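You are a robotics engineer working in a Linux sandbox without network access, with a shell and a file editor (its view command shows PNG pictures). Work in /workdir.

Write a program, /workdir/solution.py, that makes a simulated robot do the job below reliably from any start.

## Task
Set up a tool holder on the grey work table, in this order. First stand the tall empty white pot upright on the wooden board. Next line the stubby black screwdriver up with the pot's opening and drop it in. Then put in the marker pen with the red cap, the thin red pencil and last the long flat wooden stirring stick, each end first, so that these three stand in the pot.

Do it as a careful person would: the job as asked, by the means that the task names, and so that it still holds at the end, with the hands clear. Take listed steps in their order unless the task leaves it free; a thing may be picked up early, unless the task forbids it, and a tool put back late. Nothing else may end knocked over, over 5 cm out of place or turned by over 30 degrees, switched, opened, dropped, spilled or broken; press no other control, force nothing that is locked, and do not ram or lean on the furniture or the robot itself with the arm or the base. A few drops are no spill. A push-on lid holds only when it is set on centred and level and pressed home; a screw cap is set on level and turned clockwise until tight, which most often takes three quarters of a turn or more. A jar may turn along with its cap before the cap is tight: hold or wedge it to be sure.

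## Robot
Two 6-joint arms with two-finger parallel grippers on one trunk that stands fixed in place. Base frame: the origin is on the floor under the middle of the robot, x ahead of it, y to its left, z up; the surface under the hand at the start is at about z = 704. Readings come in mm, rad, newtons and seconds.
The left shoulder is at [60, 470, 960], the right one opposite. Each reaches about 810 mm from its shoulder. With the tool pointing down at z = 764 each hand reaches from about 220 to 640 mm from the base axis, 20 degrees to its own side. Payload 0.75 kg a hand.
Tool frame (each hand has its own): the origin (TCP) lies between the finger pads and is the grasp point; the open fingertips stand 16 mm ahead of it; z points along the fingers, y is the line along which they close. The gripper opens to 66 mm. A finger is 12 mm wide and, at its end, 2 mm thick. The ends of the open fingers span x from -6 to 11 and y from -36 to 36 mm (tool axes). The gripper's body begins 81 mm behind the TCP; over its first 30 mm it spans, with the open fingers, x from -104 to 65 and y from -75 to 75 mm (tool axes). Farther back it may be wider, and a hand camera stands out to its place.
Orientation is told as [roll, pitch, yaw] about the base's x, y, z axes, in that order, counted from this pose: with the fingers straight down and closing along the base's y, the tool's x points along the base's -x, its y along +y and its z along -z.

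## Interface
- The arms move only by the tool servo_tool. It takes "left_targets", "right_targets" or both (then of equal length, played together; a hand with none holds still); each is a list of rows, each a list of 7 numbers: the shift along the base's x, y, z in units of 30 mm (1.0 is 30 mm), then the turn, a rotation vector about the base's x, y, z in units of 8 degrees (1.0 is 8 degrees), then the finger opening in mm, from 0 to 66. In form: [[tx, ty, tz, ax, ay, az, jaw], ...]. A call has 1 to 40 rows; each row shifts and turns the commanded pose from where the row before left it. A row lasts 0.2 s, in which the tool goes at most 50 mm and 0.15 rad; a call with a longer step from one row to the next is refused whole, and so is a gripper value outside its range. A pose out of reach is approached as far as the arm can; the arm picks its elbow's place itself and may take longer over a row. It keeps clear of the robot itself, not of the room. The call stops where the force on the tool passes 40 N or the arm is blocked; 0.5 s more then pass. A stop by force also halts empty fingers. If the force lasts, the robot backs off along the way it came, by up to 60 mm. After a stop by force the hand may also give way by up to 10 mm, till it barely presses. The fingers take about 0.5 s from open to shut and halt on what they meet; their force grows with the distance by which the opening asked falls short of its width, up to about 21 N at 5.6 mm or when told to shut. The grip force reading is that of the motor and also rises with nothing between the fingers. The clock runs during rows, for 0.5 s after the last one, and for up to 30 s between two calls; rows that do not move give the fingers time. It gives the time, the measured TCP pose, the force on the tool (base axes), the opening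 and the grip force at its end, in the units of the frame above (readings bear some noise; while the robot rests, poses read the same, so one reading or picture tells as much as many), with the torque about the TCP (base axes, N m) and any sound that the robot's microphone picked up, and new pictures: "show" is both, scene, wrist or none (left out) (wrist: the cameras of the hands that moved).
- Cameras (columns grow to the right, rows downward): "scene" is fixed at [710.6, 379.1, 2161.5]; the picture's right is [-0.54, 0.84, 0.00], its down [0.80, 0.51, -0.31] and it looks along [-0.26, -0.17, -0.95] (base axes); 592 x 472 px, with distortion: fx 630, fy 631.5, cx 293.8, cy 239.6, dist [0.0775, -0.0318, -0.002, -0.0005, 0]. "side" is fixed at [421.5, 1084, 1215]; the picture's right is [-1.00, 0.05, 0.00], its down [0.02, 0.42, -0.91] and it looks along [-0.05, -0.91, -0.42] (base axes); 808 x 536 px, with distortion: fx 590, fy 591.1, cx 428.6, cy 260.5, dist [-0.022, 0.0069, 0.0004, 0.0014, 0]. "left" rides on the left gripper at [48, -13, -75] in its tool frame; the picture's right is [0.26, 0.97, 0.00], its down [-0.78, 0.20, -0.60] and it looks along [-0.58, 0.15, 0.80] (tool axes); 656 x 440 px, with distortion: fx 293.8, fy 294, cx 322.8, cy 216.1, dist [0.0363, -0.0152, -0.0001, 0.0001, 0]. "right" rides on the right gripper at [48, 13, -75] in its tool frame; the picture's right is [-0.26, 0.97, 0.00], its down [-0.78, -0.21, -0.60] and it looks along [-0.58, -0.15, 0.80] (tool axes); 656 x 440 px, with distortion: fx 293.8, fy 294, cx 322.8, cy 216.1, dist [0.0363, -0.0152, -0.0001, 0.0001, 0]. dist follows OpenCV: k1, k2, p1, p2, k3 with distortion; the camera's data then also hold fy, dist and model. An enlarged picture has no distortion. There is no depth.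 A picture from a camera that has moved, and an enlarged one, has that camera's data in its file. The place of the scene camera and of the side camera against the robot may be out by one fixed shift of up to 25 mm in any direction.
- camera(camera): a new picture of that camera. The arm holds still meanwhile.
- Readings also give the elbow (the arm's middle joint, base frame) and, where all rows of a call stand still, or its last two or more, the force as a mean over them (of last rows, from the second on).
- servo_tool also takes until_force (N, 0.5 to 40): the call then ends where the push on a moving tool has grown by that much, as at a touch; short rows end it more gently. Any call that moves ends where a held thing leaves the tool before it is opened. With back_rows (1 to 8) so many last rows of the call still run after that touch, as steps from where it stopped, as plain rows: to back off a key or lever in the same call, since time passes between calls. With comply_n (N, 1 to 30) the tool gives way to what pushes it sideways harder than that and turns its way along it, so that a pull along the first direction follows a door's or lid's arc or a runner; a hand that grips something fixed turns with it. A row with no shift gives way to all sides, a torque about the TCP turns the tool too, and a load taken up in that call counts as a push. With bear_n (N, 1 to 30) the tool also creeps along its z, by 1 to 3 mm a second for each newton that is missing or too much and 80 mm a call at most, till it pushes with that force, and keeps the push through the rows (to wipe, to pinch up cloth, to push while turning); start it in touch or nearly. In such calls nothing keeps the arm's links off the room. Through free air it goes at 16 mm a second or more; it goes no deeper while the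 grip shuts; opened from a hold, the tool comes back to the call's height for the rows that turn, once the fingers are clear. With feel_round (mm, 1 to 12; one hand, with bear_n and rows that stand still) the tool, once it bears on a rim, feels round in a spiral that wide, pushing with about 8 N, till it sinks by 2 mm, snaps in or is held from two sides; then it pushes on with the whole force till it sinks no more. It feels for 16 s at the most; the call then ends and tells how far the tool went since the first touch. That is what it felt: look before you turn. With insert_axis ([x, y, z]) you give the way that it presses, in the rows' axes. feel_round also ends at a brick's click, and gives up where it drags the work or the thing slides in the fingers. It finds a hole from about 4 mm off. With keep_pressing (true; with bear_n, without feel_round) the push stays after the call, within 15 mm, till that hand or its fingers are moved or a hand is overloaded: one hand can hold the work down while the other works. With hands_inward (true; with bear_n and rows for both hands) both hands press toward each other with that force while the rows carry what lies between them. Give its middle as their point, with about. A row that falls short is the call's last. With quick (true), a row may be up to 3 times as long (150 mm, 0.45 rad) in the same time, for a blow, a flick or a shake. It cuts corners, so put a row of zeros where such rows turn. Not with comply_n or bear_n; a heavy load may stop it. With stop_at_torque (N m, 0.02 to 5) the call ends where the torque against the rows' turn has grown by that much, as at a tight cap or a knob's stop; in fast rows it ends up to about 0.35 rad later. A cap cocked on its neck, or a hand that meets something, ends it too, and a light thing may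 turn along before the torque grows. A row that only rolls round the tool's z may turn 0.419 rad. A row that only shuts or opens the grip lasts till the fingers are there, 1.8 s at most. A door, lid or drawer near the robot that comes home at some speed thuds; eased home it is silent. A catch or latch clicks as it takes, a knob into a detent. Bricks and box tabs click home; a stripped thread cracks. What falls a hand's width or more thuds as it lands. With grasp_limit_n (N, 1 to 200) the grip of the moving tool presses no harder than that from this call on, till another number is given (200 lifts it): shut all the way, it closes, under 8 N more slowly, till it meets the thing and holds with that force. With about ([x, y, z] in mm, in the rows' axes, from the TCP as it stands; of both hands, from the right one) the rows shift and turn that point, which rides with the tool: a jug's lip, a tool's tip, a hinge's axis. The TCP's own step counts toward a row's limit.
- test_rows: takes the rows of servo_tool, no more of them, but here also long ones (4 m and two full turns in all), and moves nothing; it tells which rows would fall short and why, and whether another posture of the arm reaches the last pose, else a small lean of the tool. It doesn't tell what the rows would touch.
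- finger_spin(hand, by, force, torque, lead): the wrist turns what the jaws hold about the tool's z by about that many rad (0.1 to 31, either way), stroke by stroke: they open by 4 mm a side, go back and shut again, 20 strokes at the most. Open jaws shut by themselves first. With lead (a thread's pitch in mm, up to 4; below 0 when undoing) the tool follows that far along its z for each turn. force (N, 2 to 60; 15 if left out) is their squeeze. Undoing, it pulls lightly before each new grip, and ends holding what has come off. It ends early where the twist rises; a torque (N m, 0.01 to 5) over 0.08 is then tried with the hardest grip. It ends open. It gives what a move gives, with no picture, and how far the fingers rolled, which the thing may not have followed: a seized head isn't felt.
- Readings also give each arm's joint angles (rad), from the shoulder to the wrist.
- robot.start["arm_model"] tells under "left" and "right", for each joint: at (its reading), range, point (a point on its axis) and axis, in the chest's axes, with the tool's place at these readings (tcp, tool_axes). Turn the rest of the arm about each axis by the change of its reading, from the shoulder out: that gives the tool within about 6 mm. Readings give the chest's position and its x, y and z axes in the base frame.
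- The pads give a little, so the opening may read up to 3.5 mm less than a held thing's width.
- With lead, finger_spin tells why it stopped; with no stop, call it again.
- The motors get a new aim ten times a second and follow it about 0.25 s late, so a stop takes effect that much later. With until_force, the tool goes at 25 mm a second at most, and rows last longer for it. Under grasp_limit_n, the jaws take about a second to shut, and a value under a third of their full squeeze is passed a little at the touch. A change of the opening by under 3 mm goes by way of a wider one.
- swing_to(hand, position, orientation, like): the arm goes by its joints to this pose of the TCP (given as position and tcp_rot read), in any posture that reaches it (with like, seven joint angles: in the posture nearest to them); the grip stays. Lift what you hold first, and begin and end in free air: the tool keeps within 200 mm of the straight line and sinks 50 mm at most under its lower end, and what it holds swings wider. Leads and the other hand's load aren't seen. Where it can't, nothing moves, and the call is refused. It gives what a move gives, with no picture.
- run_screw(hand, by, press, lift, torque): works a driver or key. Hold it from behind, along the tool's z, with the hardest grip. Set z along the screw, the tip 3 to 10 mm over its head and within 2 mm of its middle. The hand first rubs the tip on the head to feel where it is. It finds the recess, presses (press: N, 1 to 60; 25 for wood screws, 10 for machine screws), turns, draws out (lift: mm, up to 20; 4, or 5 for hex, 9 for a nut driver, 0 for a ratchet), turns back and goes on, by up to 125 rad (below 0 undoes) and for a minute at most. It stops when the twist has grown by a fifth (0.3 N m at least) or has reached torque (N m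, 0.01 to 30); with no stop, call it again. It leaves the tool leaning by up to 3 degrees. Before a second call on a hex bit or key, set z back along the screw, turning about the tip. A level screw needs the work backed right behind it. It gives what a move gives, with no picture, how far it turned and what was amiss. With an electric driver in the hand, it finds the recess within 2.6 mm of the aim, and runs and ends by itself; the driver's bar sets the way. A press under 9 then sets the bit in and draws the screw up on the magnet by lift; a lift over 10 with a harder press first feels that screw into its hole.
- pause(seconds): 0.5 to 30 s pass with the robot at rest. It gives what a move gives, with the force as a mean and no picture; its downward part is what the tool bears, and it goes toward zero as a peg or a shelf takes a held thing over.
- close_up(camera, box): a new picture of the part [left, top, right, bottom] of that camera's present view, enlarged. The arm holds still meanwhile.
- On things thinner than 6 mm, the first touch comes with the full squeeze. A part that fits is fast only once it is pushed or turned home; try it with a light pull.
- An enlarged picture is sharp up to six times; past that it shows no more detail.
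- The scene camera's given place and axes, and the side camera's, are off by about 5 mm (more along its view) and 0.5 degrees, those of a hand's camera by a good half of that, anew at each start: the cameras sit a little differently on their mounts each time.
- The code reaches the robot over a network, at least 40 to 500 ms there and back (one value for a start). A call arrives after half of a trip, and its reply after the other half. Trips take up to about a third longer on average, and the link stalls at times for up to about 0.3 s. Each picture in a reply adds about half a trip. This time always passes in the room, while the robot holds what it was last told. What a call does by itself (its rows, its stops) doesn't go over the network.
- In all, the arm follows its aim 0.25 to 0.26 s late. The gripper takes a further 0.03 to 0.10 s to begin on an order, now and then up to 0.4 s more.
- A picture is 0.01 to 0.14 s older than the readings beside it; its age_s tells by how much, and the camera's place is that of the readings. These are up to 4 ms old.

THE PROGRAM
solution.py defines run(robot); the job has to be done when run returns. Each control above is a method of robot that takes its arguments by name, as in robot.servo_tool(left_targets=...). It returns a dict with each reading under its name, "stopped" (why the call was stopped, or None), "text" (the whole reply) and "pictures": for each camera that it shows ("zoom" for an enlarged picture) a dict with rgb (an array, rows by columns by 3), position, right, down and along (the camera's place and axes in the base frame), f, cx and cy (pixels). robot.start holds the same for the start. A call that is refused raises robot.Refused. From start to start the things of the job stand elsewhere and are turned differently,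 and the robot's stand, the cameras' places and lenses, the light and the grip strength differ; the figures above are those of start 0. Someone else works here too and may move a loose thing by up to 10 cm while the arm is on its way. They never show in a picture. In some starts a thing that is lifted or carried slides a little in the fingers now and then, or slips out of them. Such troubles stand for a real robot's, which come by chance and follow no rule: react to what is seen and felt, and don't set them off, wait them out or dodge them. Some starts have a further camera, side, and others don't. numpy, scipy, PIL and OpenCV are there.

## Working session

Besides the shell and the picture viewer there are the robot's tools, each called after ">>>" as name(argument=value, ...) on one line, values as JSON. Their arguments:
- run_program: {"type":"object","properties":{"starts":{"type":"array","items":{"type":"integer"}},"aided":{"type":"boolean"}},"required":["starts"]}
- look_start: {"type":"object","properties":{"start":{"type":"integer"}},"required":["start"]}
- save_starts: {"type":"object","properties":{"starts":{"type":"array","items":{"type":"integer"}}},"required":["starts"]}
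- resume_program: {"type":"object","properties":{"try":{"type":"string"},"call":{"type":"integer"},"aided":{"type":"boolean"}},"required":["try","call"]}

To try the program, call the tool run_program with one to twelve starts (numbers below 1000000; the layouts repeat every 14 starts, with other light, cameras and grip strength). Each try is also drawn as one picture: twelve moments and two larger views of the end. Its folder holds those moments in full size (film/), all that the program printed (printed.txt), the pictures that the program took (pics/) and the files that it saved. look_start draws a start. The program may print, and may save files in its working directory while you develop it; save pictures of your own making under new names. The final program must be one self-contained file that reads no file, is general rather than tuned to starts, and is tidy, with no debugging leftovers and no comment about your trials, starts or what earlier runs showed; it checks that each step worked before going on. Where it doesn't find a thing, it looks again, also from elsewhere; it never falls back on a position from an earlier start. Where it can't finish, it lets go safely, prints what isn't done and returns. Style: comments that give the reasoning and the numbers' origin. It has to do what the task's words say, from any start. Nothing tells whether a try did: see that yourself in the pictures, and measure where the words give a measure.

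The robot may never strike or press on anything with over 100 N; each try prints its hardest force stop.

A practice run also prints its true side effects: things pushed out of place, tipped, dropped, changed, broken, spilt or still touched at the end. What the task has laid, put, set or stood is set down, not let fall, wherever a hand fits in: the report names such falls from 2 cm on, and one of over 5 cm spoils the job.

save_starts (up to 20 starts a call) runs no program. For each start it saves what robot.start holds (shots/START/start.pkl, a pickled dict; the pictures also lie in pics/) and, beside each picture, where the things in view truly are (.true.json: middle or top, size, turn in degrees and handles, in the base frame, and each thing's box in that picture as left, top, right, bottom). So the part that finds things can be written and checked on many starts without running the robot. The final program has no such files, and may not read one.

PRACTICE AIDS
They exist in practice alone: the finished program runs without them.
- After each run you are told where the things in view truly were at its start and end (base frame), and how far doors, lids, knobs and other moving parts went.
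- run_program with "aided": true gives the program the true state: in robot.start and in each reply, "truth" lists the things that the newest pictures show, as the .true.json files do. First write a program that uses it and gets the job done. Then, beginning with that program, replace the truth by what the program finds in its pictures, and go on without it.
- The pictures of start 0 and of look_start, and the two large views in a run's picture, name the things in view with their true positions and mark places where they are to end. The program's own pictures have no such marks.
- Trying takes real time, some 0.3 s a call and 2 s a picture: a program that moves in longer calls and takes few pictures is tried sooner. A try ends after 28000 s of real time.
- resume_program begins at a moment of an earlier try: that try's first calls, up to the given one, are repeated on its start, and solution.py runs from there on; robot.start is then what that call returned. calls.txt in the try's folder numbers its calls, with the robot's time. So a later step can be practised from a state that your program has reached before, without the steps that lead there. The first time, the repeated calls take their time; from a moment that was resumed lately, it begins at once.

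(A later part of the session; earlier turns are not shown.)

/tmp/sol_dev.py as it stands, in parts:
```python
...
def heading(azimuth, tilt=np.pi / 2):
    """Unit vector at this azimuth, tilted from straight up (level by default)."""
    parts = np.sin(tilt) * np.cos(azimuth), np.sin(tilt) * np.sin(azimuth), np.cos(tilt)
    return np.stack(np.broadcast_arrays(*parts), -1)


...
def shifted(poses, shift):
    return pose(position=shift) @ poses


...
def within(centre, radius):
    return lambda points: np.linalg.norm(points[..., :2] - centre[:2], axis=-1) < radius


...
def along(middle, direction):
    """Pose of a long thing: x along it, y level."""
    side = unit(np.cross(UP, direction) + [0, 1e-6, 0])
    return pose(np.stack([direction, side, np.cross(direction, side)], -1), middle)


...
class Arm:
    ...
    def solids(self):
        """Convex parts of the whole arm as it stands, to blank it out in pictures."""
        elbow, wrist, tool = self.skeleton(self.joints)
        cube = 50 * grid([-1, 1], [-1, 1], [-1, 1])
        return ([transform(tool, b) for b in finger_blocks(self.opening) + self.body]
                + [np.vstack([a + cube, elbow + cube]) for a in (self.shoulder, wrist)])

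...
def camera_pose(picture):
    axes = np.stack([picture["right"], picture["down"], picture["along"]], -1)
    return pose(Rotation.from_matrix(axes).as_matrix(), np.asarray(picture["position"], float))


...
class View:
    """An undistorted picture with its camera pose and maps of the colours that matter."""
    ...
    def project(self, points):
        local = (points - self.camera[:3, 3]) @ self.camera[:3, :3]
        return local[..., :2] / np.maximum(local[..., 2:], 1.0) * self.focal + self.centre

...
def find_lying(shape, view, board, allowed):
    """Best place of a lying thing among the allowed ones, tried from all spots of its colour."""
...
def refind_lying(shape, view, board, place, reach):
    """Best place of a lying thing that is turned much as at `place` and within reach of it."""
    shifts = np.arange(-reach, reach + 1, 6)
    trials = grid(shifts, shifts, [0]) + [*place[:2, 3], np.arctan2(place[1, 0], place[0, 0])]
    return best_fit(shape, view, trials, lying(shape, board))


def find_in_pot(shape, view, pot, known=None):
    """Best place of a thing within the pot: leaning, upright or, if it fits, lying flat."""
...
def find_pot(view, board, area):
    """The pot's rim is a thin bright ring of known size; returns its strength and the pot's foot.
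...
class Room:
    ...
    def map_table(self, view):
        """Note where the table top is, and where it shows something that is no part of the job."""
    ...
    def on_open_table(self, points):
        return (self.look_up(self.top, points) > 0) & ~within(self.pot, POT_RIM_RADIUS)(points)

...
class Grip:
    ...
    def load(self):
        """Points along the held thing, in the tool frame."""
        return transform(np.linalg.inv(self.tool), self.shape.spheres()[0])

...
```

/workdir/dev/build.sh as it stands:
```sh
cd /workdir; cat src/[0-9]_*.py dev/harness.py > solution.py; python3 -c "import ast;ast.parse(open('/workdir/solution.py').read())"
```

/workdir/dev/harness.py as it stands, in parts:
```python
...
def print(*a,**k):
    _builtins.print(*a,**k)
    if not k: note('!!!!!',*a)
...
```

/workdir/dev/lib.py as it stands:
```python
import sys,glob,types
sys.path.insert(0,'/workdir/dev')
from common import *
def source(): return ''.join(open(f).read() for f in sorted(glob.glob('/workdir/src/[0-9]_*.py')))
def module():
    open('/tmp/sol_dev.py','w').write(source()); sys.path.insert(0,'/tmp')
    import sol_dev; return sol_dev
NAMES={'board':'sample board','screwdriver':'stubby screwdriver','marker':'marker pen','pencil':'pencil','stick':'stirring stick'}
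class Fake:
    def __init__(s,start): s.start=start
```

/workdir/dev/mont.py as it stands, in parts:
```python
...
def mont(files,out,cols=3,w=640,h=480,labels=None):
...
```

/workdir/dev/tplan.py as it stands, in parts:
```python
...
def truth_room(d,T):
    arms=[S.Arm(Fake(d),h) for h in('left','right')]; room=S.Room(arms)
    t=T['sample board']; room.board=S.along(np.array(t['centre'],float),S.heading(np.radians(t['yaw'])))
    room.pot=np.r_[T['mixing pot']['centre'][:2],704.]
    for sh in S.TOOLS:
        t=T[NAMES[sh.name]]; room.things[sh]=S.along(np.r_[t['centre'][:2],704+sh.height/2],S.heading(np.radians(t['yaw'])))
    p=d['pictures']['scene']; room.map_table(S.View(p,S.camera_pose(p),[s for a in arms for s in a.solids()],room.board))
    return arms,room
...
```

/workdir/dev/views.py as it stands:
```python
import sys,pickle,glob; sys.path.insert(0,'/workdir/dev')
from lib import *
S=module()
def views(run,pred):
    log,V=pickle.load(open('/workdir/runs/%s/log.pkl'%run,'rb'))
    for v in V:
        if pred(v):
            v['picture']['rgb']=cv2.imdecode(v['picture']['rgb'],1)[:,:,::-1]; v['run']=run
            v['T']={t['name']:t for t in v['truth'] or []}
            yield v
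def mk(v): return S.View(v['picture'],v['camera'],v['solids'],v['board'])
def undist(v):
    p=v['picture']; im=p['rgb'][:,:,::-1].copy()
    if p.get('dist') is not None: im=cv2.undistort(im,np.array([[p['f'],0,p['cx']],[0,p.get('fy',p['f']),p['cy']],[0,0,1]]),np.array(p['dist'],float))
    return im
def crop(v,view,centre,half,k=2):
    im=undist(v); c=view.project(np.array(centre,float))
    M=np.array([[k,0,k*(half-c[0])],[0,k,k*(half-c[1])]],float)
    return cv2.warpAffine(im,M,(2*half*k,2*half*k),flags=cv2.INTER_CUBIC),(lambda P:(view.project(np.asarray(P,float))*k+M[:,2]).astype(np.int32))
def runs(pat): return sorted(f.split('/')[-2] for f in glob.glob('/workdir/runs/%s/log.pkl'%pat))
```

View /tmp/m.png

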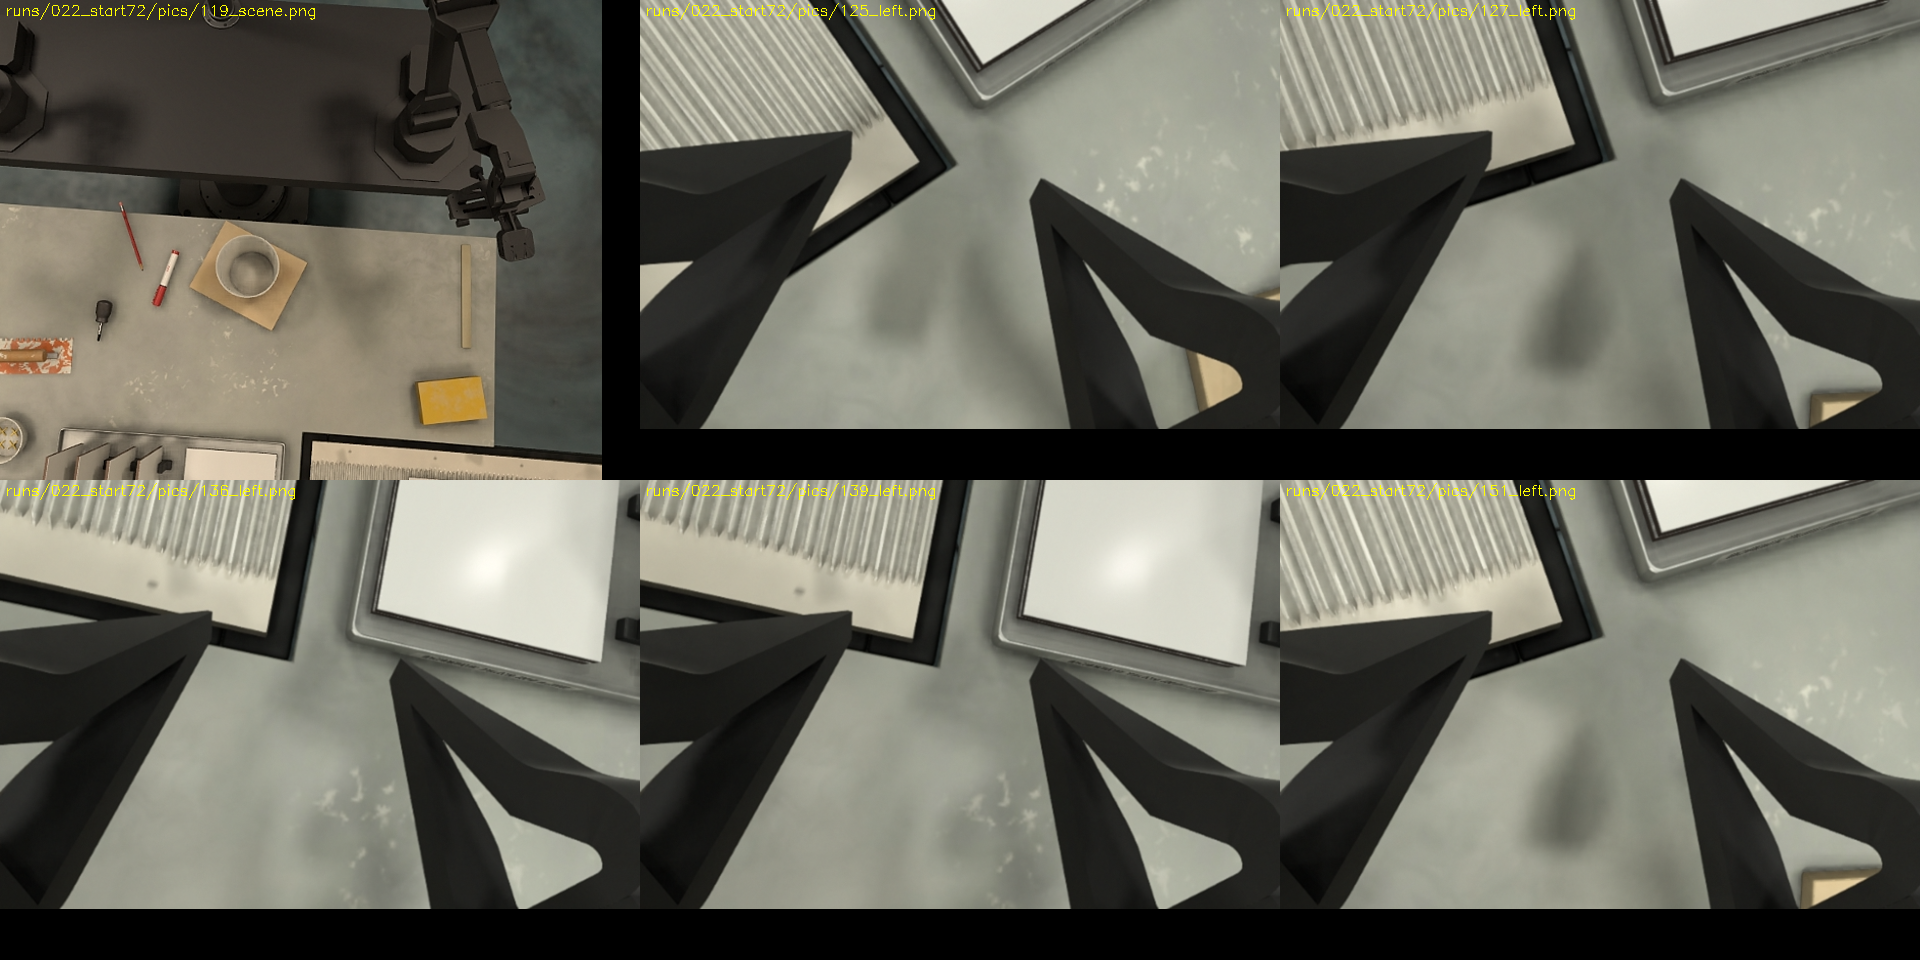

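```bash
cd /workdir; cat >> dev/views.py <<'E'
def pic(path):
    p=json.load(open(path+'.json')); p['rgb']=cv2.imread(path+'.png')[:,:,::-1].copy(); return p
E
cat > /tmp/t.py <<'E'
import sys; sys.path.insert(0,'/workdir/dev')
from views import *
p=pic('runs/022_start72/pics/119_scene'); board=S.along(np.array([381,100,710.]),S.heading(np.radians(66)))
v=S.View(p,S.camera_pose(p),(),board)
for c in ([510,-226,720],[720,280,720]):
    print(S.find_lying(S.SCREWDRIVER,v,board,S.within(np.array(c),70)))
print(S.find_lying(S.SCREWDRIVER,v,board,S.in_work_area))
u,w=v.project(np.array([490,-226,730.])).astype(int)
print(v.colours['dark'][w-14:w+30:2,u-14:u+14:2])
im=undist(dict(picture=p)); print(im[w,u],im[w,u+30])
ims=[im,cv2.cvtColor((v.colours['dark']*255).astype(np.uint8),8),cv2.cvtColor((v.colours['table']*255).astype(np.uint8),8)]
for n in ('125_left','127_left'):
    p=pic('runs/022_start72/pics/'+n); v=S.View(p,S.camera_pose(p),(),board); ims.append(cv2.cvtColor((v.colours['dark']*255).astype(np.uint8),8))
mont(ims,'/tmp/m.png',3,592,472,['']*5)
E
python3 /tmp/t.py
```

```text
(np.float64(0.9866359508596361), array([[   1.  ,    0.06,   -0.  ,  497.94],
       [  -0.06,    1.  ,    0.  , -233.81],
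       [   0.  ,    0.  ,    1.  ,  720.5 ],
       [   0.  ,    0.  ,    0.  ,    1.  ]]))
(np.float64(0.6462485194206238), array([[  0.98,   0.19,  -0.  , 755.77],
       [ -0.19,   0.98,   0.  , 255.61],
       [  0.  ,   0.  ,   1.  , 720.5 ],
       [  0.  ,   0.  ,   0.  ,   1.  ]]))
(np.float64(0.9866359508596361), array([[   1.  ,    0.06,   -0.  ,  497.94],
       [  -0.06,    1.  ,    0.  , -233.81],
       [   0.  ,    0.  ,    1.  ,  720.5 ],
       [   0.  ,    0.  ,    0.  ,    1.  ]]))
[[0.   0.   0.   0.   1.   1.   1.   1.   1.   1.   0.54 0.   0.   0.  ]
 [0.   0.   0.   0.18 1.   1.   1.   1.   1.   1.   1.   0.34 0.   0.  ]
 [0.   0.   0.   0.65 1.   1.   1.   1.   1.   1.   1.   0.68 0.   0.  ]
 [0.   0.   0.   1.   1.   1.   1.   1.   1.   1.   1.   0.61 0.   0.  ]
 [0.   0.   0.   1.   1.   1.   1.   1.   1.   1.   1.   0.56 0.   0.  ]
 [0.   0.   0.   1.   1.   1.   1.   1.   1.   1.   1.   0.55 0.   0.  ]
 [0.   0.   0.   1.   1.   1.   1.   1.   1.   1.   1.   0.3  0.   0.  ]
 [0.   0.   0.   0.83 1.   1.   1.   1.   1.   1.   0.45 0.11 0.   0.  ]
 [0.   0.   0.   0.88 1.   0.93 1.   1.   1.   1.   0.16 0.   0.   0.  ]
 [0.   0.   0.   1.   0.99 0.46 0.77 1.   1.   0.65 0.   0.   0.   0.  ]
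 [0.   0.   0.   0.   0.55 0.8  1.   1.   1.   0.08 0.   0.   0.   0.  ]
 [0.   0.   0.   0.   0.   0.   0.75 0.45 0.   0.   0.   0.   0.   0.  ]
 [0.   0.   0.   0.   0.   0.   0.59 0.   0.   0.   0.   0.   0.   0.  ]
 [0.   0.   0.   0.   0.   0.   0.21 0.   0.   0.   0.   0.   0.   0.  ]
 [0.   0.   0.   0.   0.   0.   0.   0.   0.   0.   0.   0.   0.   0.  ]
 [0.   0.   0.   0.   0.   0.   0.   0.   0.   0.   0.   0.   0.   0.  ]
 [0.   0.   0.   0.   0.35 1.   0.   0.   0.   0.   0.   0.   0.   0.  ]
 [0.   0.   0.   0.   1.   1.   0.   0.   0.   0.   0.   0.   0.   0.  ]
 [0.   0.   0.   0.   1.   0.02 0.   0.   0.   0.   0.   0.   0.   0.  ]
 [0.   0.   0.   0.   0.47 0.   0.   0.   0.   0.   0.   0.   0.   0.  ]
 [0.   0.   0.   0.   0.   0.   0.   0.   0.   0.   0.   0.   0.   0.  ]
 [0.   0.   0.   0.   0.   0.   0.   0.   0.   0.   0.   0.   0.   0.  ]]
[36 43 49] [128 152 162]
```

View /tmp/m.png

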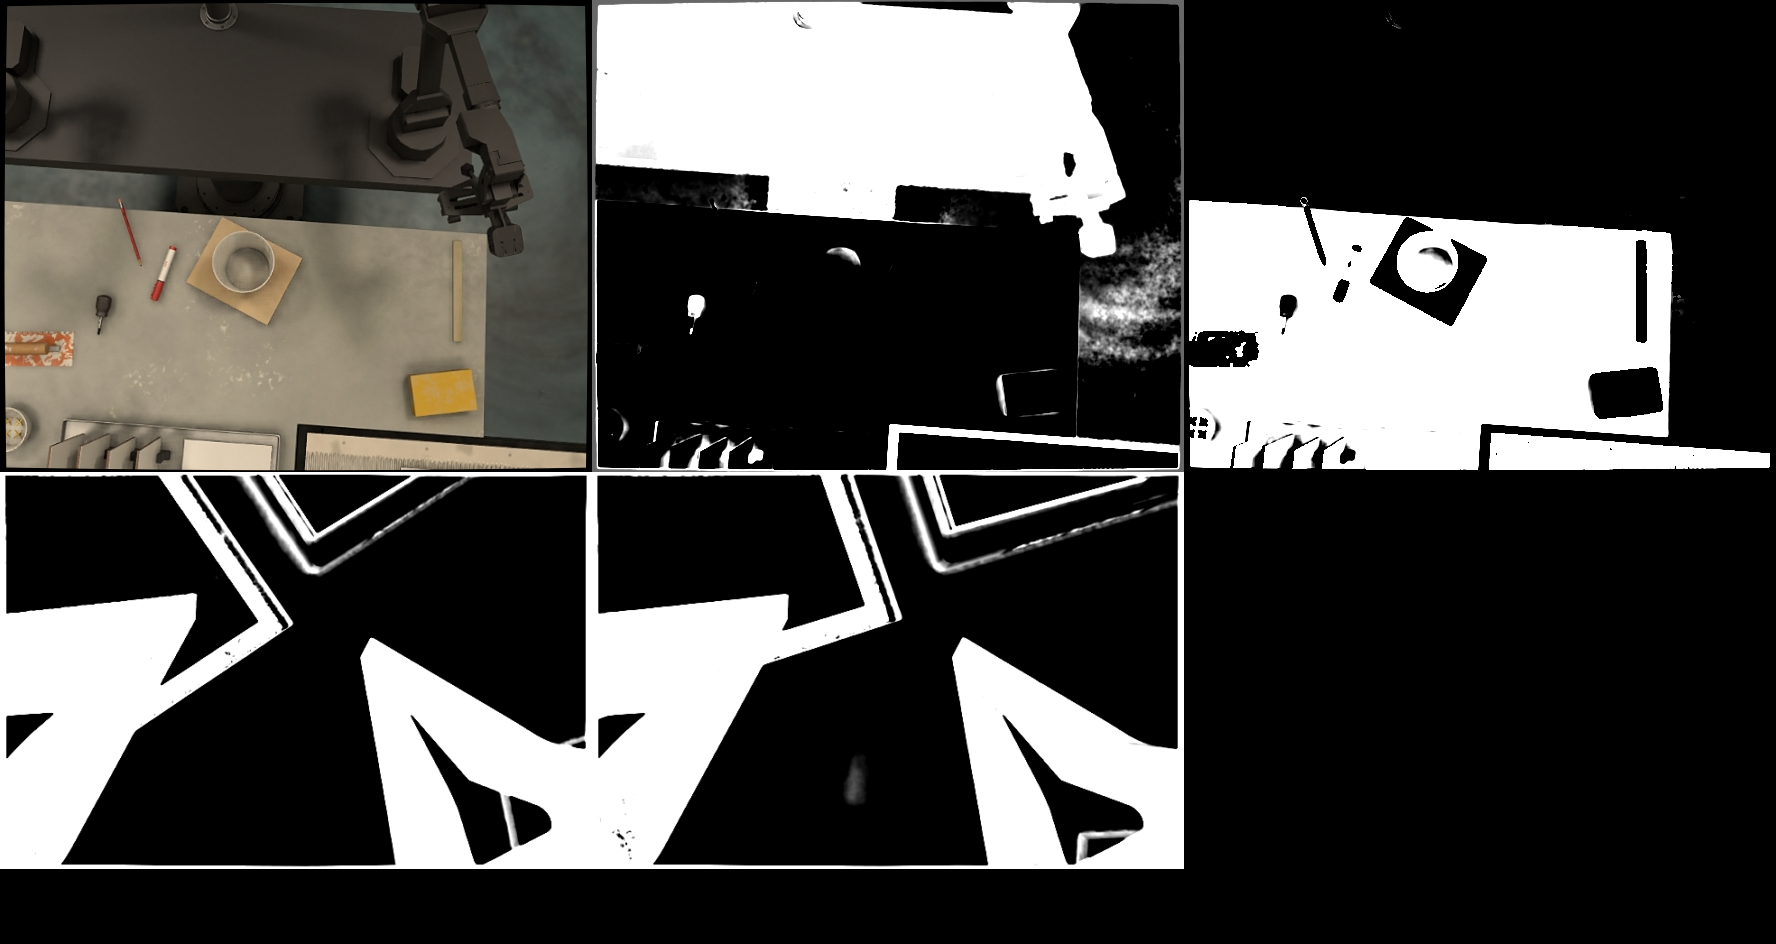

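>>> save_starts(starts=[72,73,75,79])

```text
shots/72: start.pkl, pics/000_scene.true.json, pics/000_right.true.json, pics/000_left.true.json, pics/000_side.true.json
shots/73: start.pkl, pics/000_scene.true.json, pics/000_right.true.json, pics/000_left.true.json, pics/000_side.true.json
shots/75: start.pkl, pics/000_scene.true.json, pics/000_right.true.json, pics/000_left.true.json, pics/000_side.true.json
shots/79: start.pkl, pics/000_scene.true.json, pics/000_right.true.json, pics/000_left.true.json, pics/000_side.true.json
```

```bash
cd /workdir; cat > /tmp/t.py <<'E'
import sys; sys.path.insert(0,'/workdir/dev')
from views import *
from tplan import truth_room
d,T=load(72); arms,room=truth_room(d,T); room.pot=np.array([378,108,716.])
for a in arms: a.reading=dict(a.reading); a.reading[a.side+'_joint angles']=np.insert(S.PARKED,2,0)
for n in ('069','119','132'):
    p=pic('runs/022_start72/pics/%s_scene'%n); 
    for sh in ([0,0,0],[10,8,0],[12,5,10],[12,5,-10]):
        v=S.View(p,S.shifted(S.camera_pose(p),sh),[s for a in arms for s in a.solids()],room.board); room.map_table(v)
        s,P=S.find_lying(S.SCREWDRIVER,v,room.board,room.on_open_table); print(n,sh,s,P[:3,3])
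ims=[undist(dict(picture=p))*v.seen[...,None],cv2.cvtColor(room.top*255,8)]
mont(ims,'/tmp/m.png',2,592,472,['']*5)
E
python3 /tmp/t.py; sed -n 55,135p runs/022_start72/calls.txt | awk '{printf "%s:%s:%s ",$1,$2,$4}'
```

```text
069 [0, 0, 0] 0.9859447488561273 [ 497.93 -233.81  720.5 ]
069 [10, 8, 0] 0.985853202175349 [ 507.89 -225.48  720.5 ]
069 [12, 5, 10] 0.9871821175329387 [ 509.85 -231.67  720.5 ]
069 [12, 5, -10] 0.9843707559630275 [ 510.15 -225.79  720.5 ]
119 [0, 0, 0] 0.9866359508596361 [ 497.94 -233.81  720.5 ]
119 [10, 8, 0] 0.9861313025467098 [ 507.92 -225.77  720.5 ]
119 [12, 5, 10] 0.9881255317013711 [ 509.9  -231.73  720.5 ]
119 [12, 5, -10] 0.984857383184135 [ 510.14 -225.82  720.5 ]
132 [0, 0, 0] 0.9863225058652461 [ 497.94 -233.81  720.5 ]
132 [10, 8, 0] 0.9861201453022659 [ 507.93 -225.73  720.5 ]
132 [12, 5, 10] 0.987429900560528 [ 509.89 -231.49  720.5 ]
132 [12, 5, -10] 0.9851235239766538 [ 510.11 -225.8   720.5 ]
55:69.0:camera 56:69.4:close_up 57:69.8:camera 58:72.7:swing_to 59:73.9:swing_to 60:74.1:camera 61:76.2:swing_to 62:77.9:swing_to 63:78.8:servo_tool 64:79.1:camera 65:80.8:servo_tool 66:82.1:servo_tool 67:83.4:servo_tool 68:84.6:servo_tool 69:85.5:servo_tool 70:86.4:servo_tool 71:87.4:servo_tool 72:88.9:servo_tool 73:91.0:servo_tool 74:92.4:servo_tool 75:97.2:servo_tool 76:98.3:servo_tool 77:99.4:servo_tool 78:99.6:close_up 79:100.8:servo_tool 80:101.9:servo_tool 81:103.0:servo_tool 82:104.1:servo_tool 83:105.3:servo_tool 84:106.2:servo_tool 85:107.1:servo_tool 86:108.1:servo_tool 87:109.0:servo_tool 88:110.0:servo_tool 89:111.0:servo_tool 90:113.5:servo_tool 91:115.7:servo_tool 92:116.8:servo_tool 93:118.1:servo_tool 94:119.7:swing_to 95:119.9:camera 96:121.5:swing_to 97:122.9:swing_to 98:124.3:swing_to 99:124.6:camera 100:127.8:swing_to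 101:129.2:swing_to 102:130.7:swing_to 103:131.9:swing_to 104:132.1:camera 105:133.6:swing_to 106:133.9:camera 107:136.2:swing_to 108:137.7:swing_to 109:139.3:swing_to 110:139.5:camera 111:142.6:swing_to 112:144.2:swing_to 113:145.7:swing_to 114:145.9:camera 115:147.2:swing_to 116:147.4:camera 117:149.8:swing_to 118:151.3:swing_to 119:152.8:swing_to 120:153.1:camera 121:156.4:swing_to 122:157.9:swing_to 123:159.3:swing_to 124:160.6:swing_to 125:160.8:camera 126:162.3:swing_to 127:162.5:camera 128:164.9:swing_to 129:166.5:swing_to 130:168.0:swing_to 131:168.3:camera 132:171.5:swing_to 133:173.0:swing_to 134:174.5:swing_to 135:174.7:camera 
```

```bash
cd /workdir; sh dev/build.sh; ls runs/022_start73/pics/*.png | sed -n '24,44p' | xargs -n1 basename | tr '\n' ' '
```

```text
118_right.png 122_scene.png 126_right.png 132_right.png 152_zoom.png 172_right.png 180_left.png 185_scene.png 189_right.png 194_right.png 197_right.png 198_zoom.png 201_right.png 202_zoom.png 205_right.png 206_zoom.png 207_zoom.png 211_right.png 215_right.png 224_left.png 227_left.png 
```

>>> run_program(starts=[72,73], aided=true)

```text
start 72: the program ran to its end; ended at 237 s after 175 calls; force stops 0; side effects: none; picture: runs/024_start72/film.png
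truly, at the start (base frame, mm): mixing pot middle [365.0, 486.0, 769.0], turned 38.0 degrees; sample board middle [381.0, 100.0, 710.0], turned 66.0 degrees; stubby screwdriver middle [510.0, -226.0, 720.0], turned -4.0 degrees; marker pen middle [402.0, -93.0, 713.0], turned -14.0 degrees; pencil middle [307.0, -186.0, 708.0], turned 24.0 degrees; stirring stick middle [393.0, 610.0, 708.0], turned 2.0 degrees
truly, at the end (base frame, mm): mixing pot middle [383.0, 104.0, 781.0], turned 37.0 degrees; sample board middle [381.0, 100.0, 710.0], turned 66.0 degrees; stubby screwdriver middle [510.0, -226.0, 720.0], turned -4.0 degrees; marker pen middle [402.0, -93.0, 713.0], turned -14.0 degrees; pencil middle [307.0, -186.0, 708.0], turned 24.0 degrees; stirring stick middle [393.0, 610.0, 708.0], turned 2.0 degrees; lifter lever middle [358.0, -600.0, 766.0], turned to 48.0 degrees (shut 48.0, open 0.0); suction lifter middle [380.0, -600.0, 760.0], turned -90.0 degrees
truly, parts that move: lifter lever turns from 48 (shut) to 0 (open) degrees: 48 at the start, 48 to 48 on the way, 48 at the end
Setback while putting in the screwdriver: no grip on the screwdriver is within reach
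Setback while putting in the screwdriver: no grip on the screwdriver is within reach
Setback while putting in the screwdriver: no grip on the screwdriver is within reach
Setback while putting in the screwdriver: no grip on the screwdriver is within reach
Setback while putting in the screwdriver: no grip on the screwdriver is within reach
Setback while putting in the screwdriver: no grip on the screwdriver is within reach
Setback while putting in the screwdriver: no grip on the screwdriver is within reach
Setback while putting in the screwdriver: no grip on the screwdriver is within reach
Not done: putting in the screwdriver; putting in the marker; putting in the pencil; putting in the stick

start 73: the program ran to its end; ended at 369 s after 319 calls; force stops 0; side effects: none; picture: runs/024_start73/film.png
truly, at the start (base frame, mm): mixing pot middle [403.0, 213.0, 769.0], turned -82.0 degrees; sample board middle [415.0, -41.0, 710.0], turned 17.0 degrees; stubby screwdriver middle [451.0, -349.0, 720.0], turned -22.0 degrees; marker pen middle [585.0, -186.0, 713.0], turned 77.0 degrees; pencil middle [427.0, -245.0, 708.0], turned 144.0 degrees; stirring stick middle [438.0, 470.0, 708.0], turned -101.0 degrees
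truly, at the end (base frame, mm): mixing pot middle [407.0, -35.0, 781.0], turned -77.0 degrees; sample board middle [415.0, -41.0, 710.0], turned 17.0 degrees; stubby screwdriver middle [402.0, -41.0, 736.0], turned -3.0 degrees; marker pen middle [415.0, 4.0, 787.0], turned -112.0 degrees; pencil middle [393.0, -86.0, 805.0], turned -94.0 degrees; stirring stick middle [449.0, -73.0, 838.0], turned 144.0 degrees; lifter lever middle [409.0, -650.0, 766.0], turned to 48.0 degrees (shut 48.0, open 0.0); suction lifter middle [430.0, -650.0, 760.0], turned -90.0 degrees
truly, parts that move: lifter lever turns from 48 (shut) to 0 (open) degrees: 48 at the start, 48 to 48 on the way, 48 at the end
```

```bash
cd /workdir; grep -v "^  #" runs/024_start72/notes.txt | cut -c1-170 | sed -n 15,48p; cat > /tmp/t.py <<'E'
import sys; sys.path.insert(0,'/workdir/dev')
from views import *
v=list(views('024_start72',lambda v:'survey' in v['stack']))[1]; view=mk(v)
print(v['camera'],v['offsets'])
ims=[undist(v)*view.seen[...,None]]
for n in ('172_right','180_left','189_right'): ims.append(cv2.imread('runs/022_start73/pics/%s.png'%n))
mont(ims,'/tmp/m.png',2,656,472,['72 masked','73','73','73'])
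E
python3 /tmp/t.py
```

```text
low look board 0.675000011920929 [-7.47 28.99  0.  ]
low look board 1.0 [-0.68  0.43  0.  ]
===== stand_pot
STATE 1 stand_pot call 56
survey pot 0.87633145 [360. 492. 704.]
survey board 1.0 [383.33 108.92 710.  ] [-0.39 -0.92  0.  ]
survey screwdriver 0.5311895608901978 [765.68 283.78 720.5 ] [0.99 0.11 0.  ]
survey marker 0.9773467853665352 [409.45 -81.71 713.  ] [ 0.97 -0.23  0.  ]
survey pencil 0.9664963562972844 [ 316.53 -176.35  708.  ] [0.9  0.43 0.  ]
survey stick 0.9999019354581833 [384.89 616.3  708.  ] [-1.   -0.06  0.  ]
refind pot 0.9342929 [360. 494. 704.]
refind pot 0.7203506 [360. 492. 704.]
pinch_pot 0.5542453527955331
TRUE mixing pot [385.0, 102.0, 811.0] yaw 37.0 tilt 0 [745.0, 876.0]
survey board -0.10000000149011612 [505.01 158.04 710.  ] [0.99 0.11 0.  ]
carry_pot 5.942124608220638
refind pot 0.91529524 [386. 113. 716.]
===== screwdriver
STATE 2 screwdriver call 92
survey pot 0.9321498 [386. 113. 716.]
survey board 0.26875001192092896 [404.17 161.21 710.  ] [0.37 0.93 0.  ]
survey screwdriver 0.5287139713764191 [765.7 283.7 720.5] [0.99 0.11 0.  ]
survey marker 0.9759238790720701 [409.45 -81.85 713.  ] [ 0.97 -0.23  0.  ]
survey pencil 0.9671143866144121 [ 316.69 -176.26  708.  ] [0.9  0.43 0.  ]
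survey stick 0.9998563730478054 [384.97 615.68 708.  ] [-1.   -0.06  0.  ]
locate screwdriver 0.5287139713764191 [765.7 283.7 720.5] [0.99 0.11 0.  ]
locate screwdriver 0.6552658006548882 [774.14 291.14 720.5 ] [1.   0.02 0.  ]
locate screwdriver 0.6467753611505032 [772.78 291.01 720.5 ] [1.   0.02 0.  ]
PLAN screwdriver none
REGRIP? inf 
!!!!! Setback while putting in the screwdriver: no grip on the screwdriver is within reach
===== screwdriver
STATE 3 screwdriver call 102
survey pot 0.93152773 [386. 113. 716.]
[[  -0.09    0.98   -0.17  562.39]
 [   1.      0.09   -0.02  244.84]
 [  -0.     -0.17   -0.98 2199.27]
 [   0.      0.      0.      1.  ]] [array([-0.02, -0.01,  0.01, -0.01,  0.03,  0.02]), array([-0.01, -0.01,  0.01,  0.06, -0.03,  0.03])]
```

View /tmp/m.png

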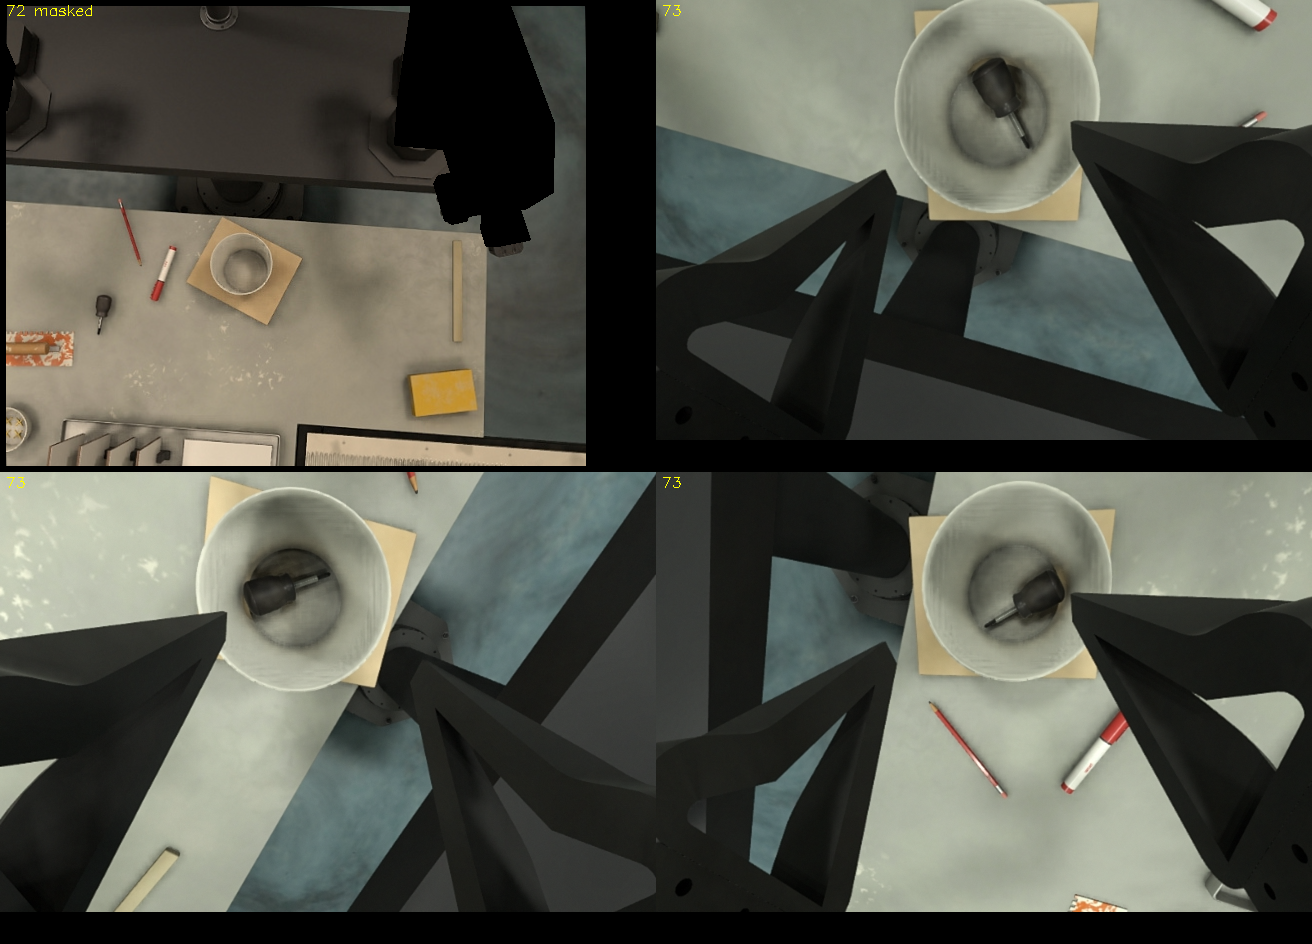

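```bash
cd /workdir; cat > /tmp/t.py <<'E'
import sys; sys.path.insert(0,'/workdir/dev')
from views import *
from tplan import truth_room
d,T=load(72); arms,room=truth_room(d,T)
v=list(views('024_start72',lambda v:'survey' in v['stack']))[1]; view=mk(v)
room.board=v['board']; room.pot=v['pot']; room.map_table(view)
print('logged jpg',S.find_lying(S.SCREWDRIVER,view,room.board,room.on_open_table)[0])
for f in sorted(glob.glob('runs/024_start72/pics/*_scene.png'))[3:5]:
    p=pic(f[:-4]); w=S.View(p,v['camera'],v['solids'],v['board']); room.map_table(w)
    s,P=S.find_lying(S.SCREWDRIVER,w,room.board,room.on_open_table); print(f,s,P[:3,3], room.on_open_table(np.array([[500,-215,720.]])))
    print('near only',S.find_lying(S.SCREWDRIVER,w,room.board,S.within(np.array([510,-220,720.]),70))[0])
    print(np.abs(p['rgb'].astype(int)-v['picture']['rgb']).mean())
ims=[cv2.cvtColor((w.colours['dark']*255).astype(np.uint8),8),cv2.cvtColor((view.colours['dark']*255).astype(np.uint8),8),cv2.cvtColor(room.top*255,8)]
mont(ims,'/tmp/m.png',3,592,472,['png','jpg','top'])
E
python3 /tmp/t.py
```

```text
logged jpg 0.5223500430583954
runs/024_start72/pics/069_scene.png 0.5316800475120544 [765.68 283.78 720.5 ] [ True]
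near only 0.474565327167511
3.254405491296381
runs/024_start72/pics/116_scene.png 0.5287139713764191 [765.7 283.7 720.5] [ True]
near only 0.4780459776520729
0.8147725320659642
```

View /tmp/m.png

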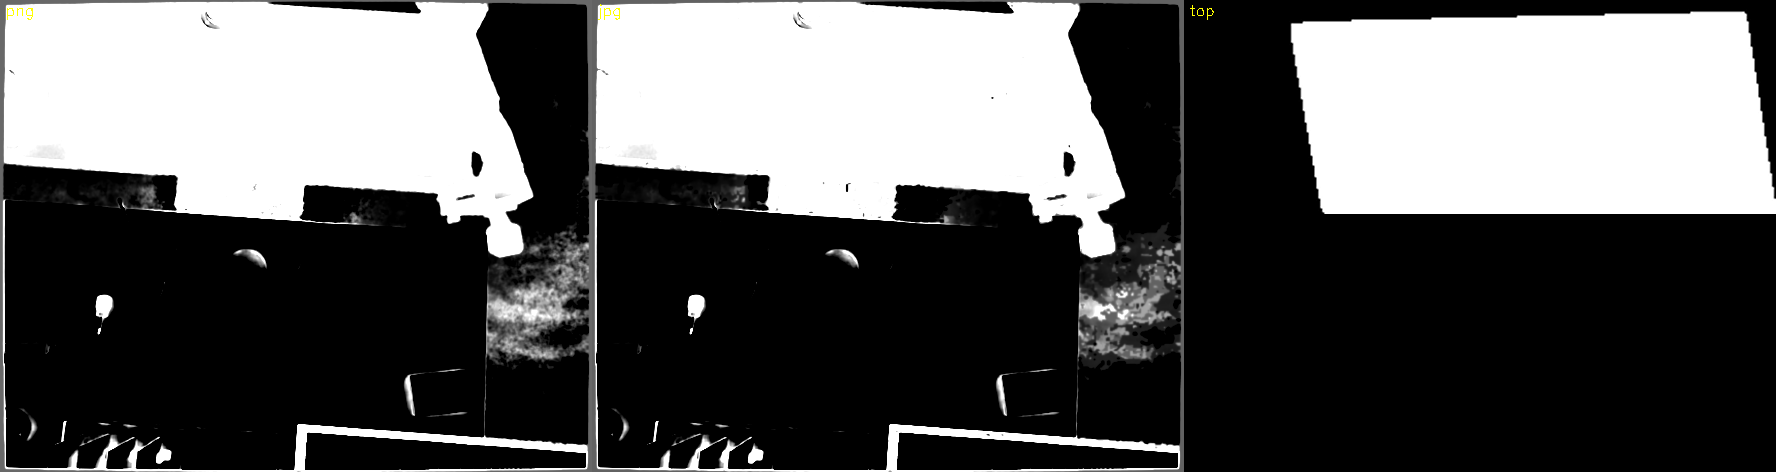

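```bash
cd /workdir; cat > /tmp/t.py <<'E'
import sys; sys.path.insert(0,'/workdir/dev')
from views import *
v=list(views('024_start72',lambda v:'survey' in v['stack']))[1]; view=mk(v); board=v['board']
P=S.along(np.array([518,-213,720.]),S.heading(-0.05))
s,Q=S.refind_lying(S.SCREWDRIVER,view,board,P,12); print('from the true pose',s,Q[:3,3],Q[:3,0])
# how the found score depends on where the thing falls on the search grid
for sh,c in ((S.SCREWDRIVER,[510,-220]),(S.MARKER,[409,-81]),(S.PENCIL,[316,-176]),(S.STICK,[385,616])):
    out=[]
    for dx in range(0,12,2):
        row=[]
        for dy in range(0,12,2):
            view.camera=S.shifted(v['camera'],[dx,dy,0]); row.append(S.find_lying(sh,view,board,S.within(np.array(c),100))[0])
        out.append(row)
    print(sh.name); print(np.array(out))
# start 73
board=S.along(np.array([415,-41,710.]),S.heading(np.radians(16)))
for n in ('172_right','180_left','189_right'):
    p=pic('runs/022_start73/pics/'+n); w=S.View(p,S.camera_pose(p),(),board)
    st,pot=S.find_pot(w,board,np.array([421,-33])+np.array([[-50],[50]])); s,P=S.find_in_pot(S.SCREWDRIVER,w,pot); print(n,st,pot,s,P[:3,3]-pot,P[:3,0])
E
python3 /tmp/t.py
```

```text
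from the true pose 0.9801026531495154 [ 519.33 -210.36  720.5 ] [ 1.   -0.05  0.  ]
screwdriver
[[0.48 0.98 0.98 0.98 0.98 0.98]
 [0.98 0.98 0.98 0.98 0.98 0.98]
 [0.98 0.98 0.98 0.98 0.98 0.98]
 [0.98 0.98 0.98 0.98 0.98 0.98]
 [0.98 0.98 0.98 0.98 0.98 0.98]
 [0.98 0.98 0.98 0.98 0.98 0.98]]
marker
[[0.97 0.97 0.97 0.97 0.97 0.97]
 [0.97 0.97 0.97 0.97 0.97 0.97]
 [0.97 0.97 0.97 0.97 0.97 0.97]
 [0.97 0.97 0.97 0.97 0.97 0.97]
 [0.97 0.97 0.97 0.97 0.97 0.97]
 [0.97 0.97 0.97 0.97 0.97 0.97]]
pencil
[[0.96 0.96 0.96 0.96 0.96 0.96]
 [0.96 0.96 0.96 0.96 0.96 0.96]
 [0.96 0.96 0.96 0.96 0.96 0.96]
 [0.96 0.96 0.96 0.96 0.96 0.96]
 [0.96 0.96 0.96 0.96 0.96 0.96]
 [0.96 0.96 0.96 0.96 0.96 0.96]]
stick
[[1. 1. 1. 1. 1. 1.]
 [1. 1. 1. 1. 1. 1.]
 [1. 1. 1. 1. 1. 1.]
 [1. 1. 1. 1. 1. 1.]
 [1. 1. 1. 1. 1. 1.]
 [1. 1. 1. 1. 1. 1.]]
172_right 0.8394664 [425. -24. 716.] 0.44849267303943635 [ 15.36 -10.94  31.36] [-0.53 -0.65 -0.54]
180_left 0.82407695 [424. -26. 716.] 0.3832290321588516 [ 6.52  4.63 20.5 ] [-0.95 -0.32  0.  ]
189_right 0.6206287 [425. -26. 716.] 0.4685074806213379 [ 15.12 -11.36  31.26] [-0.54 -0.65 -0.54]
```

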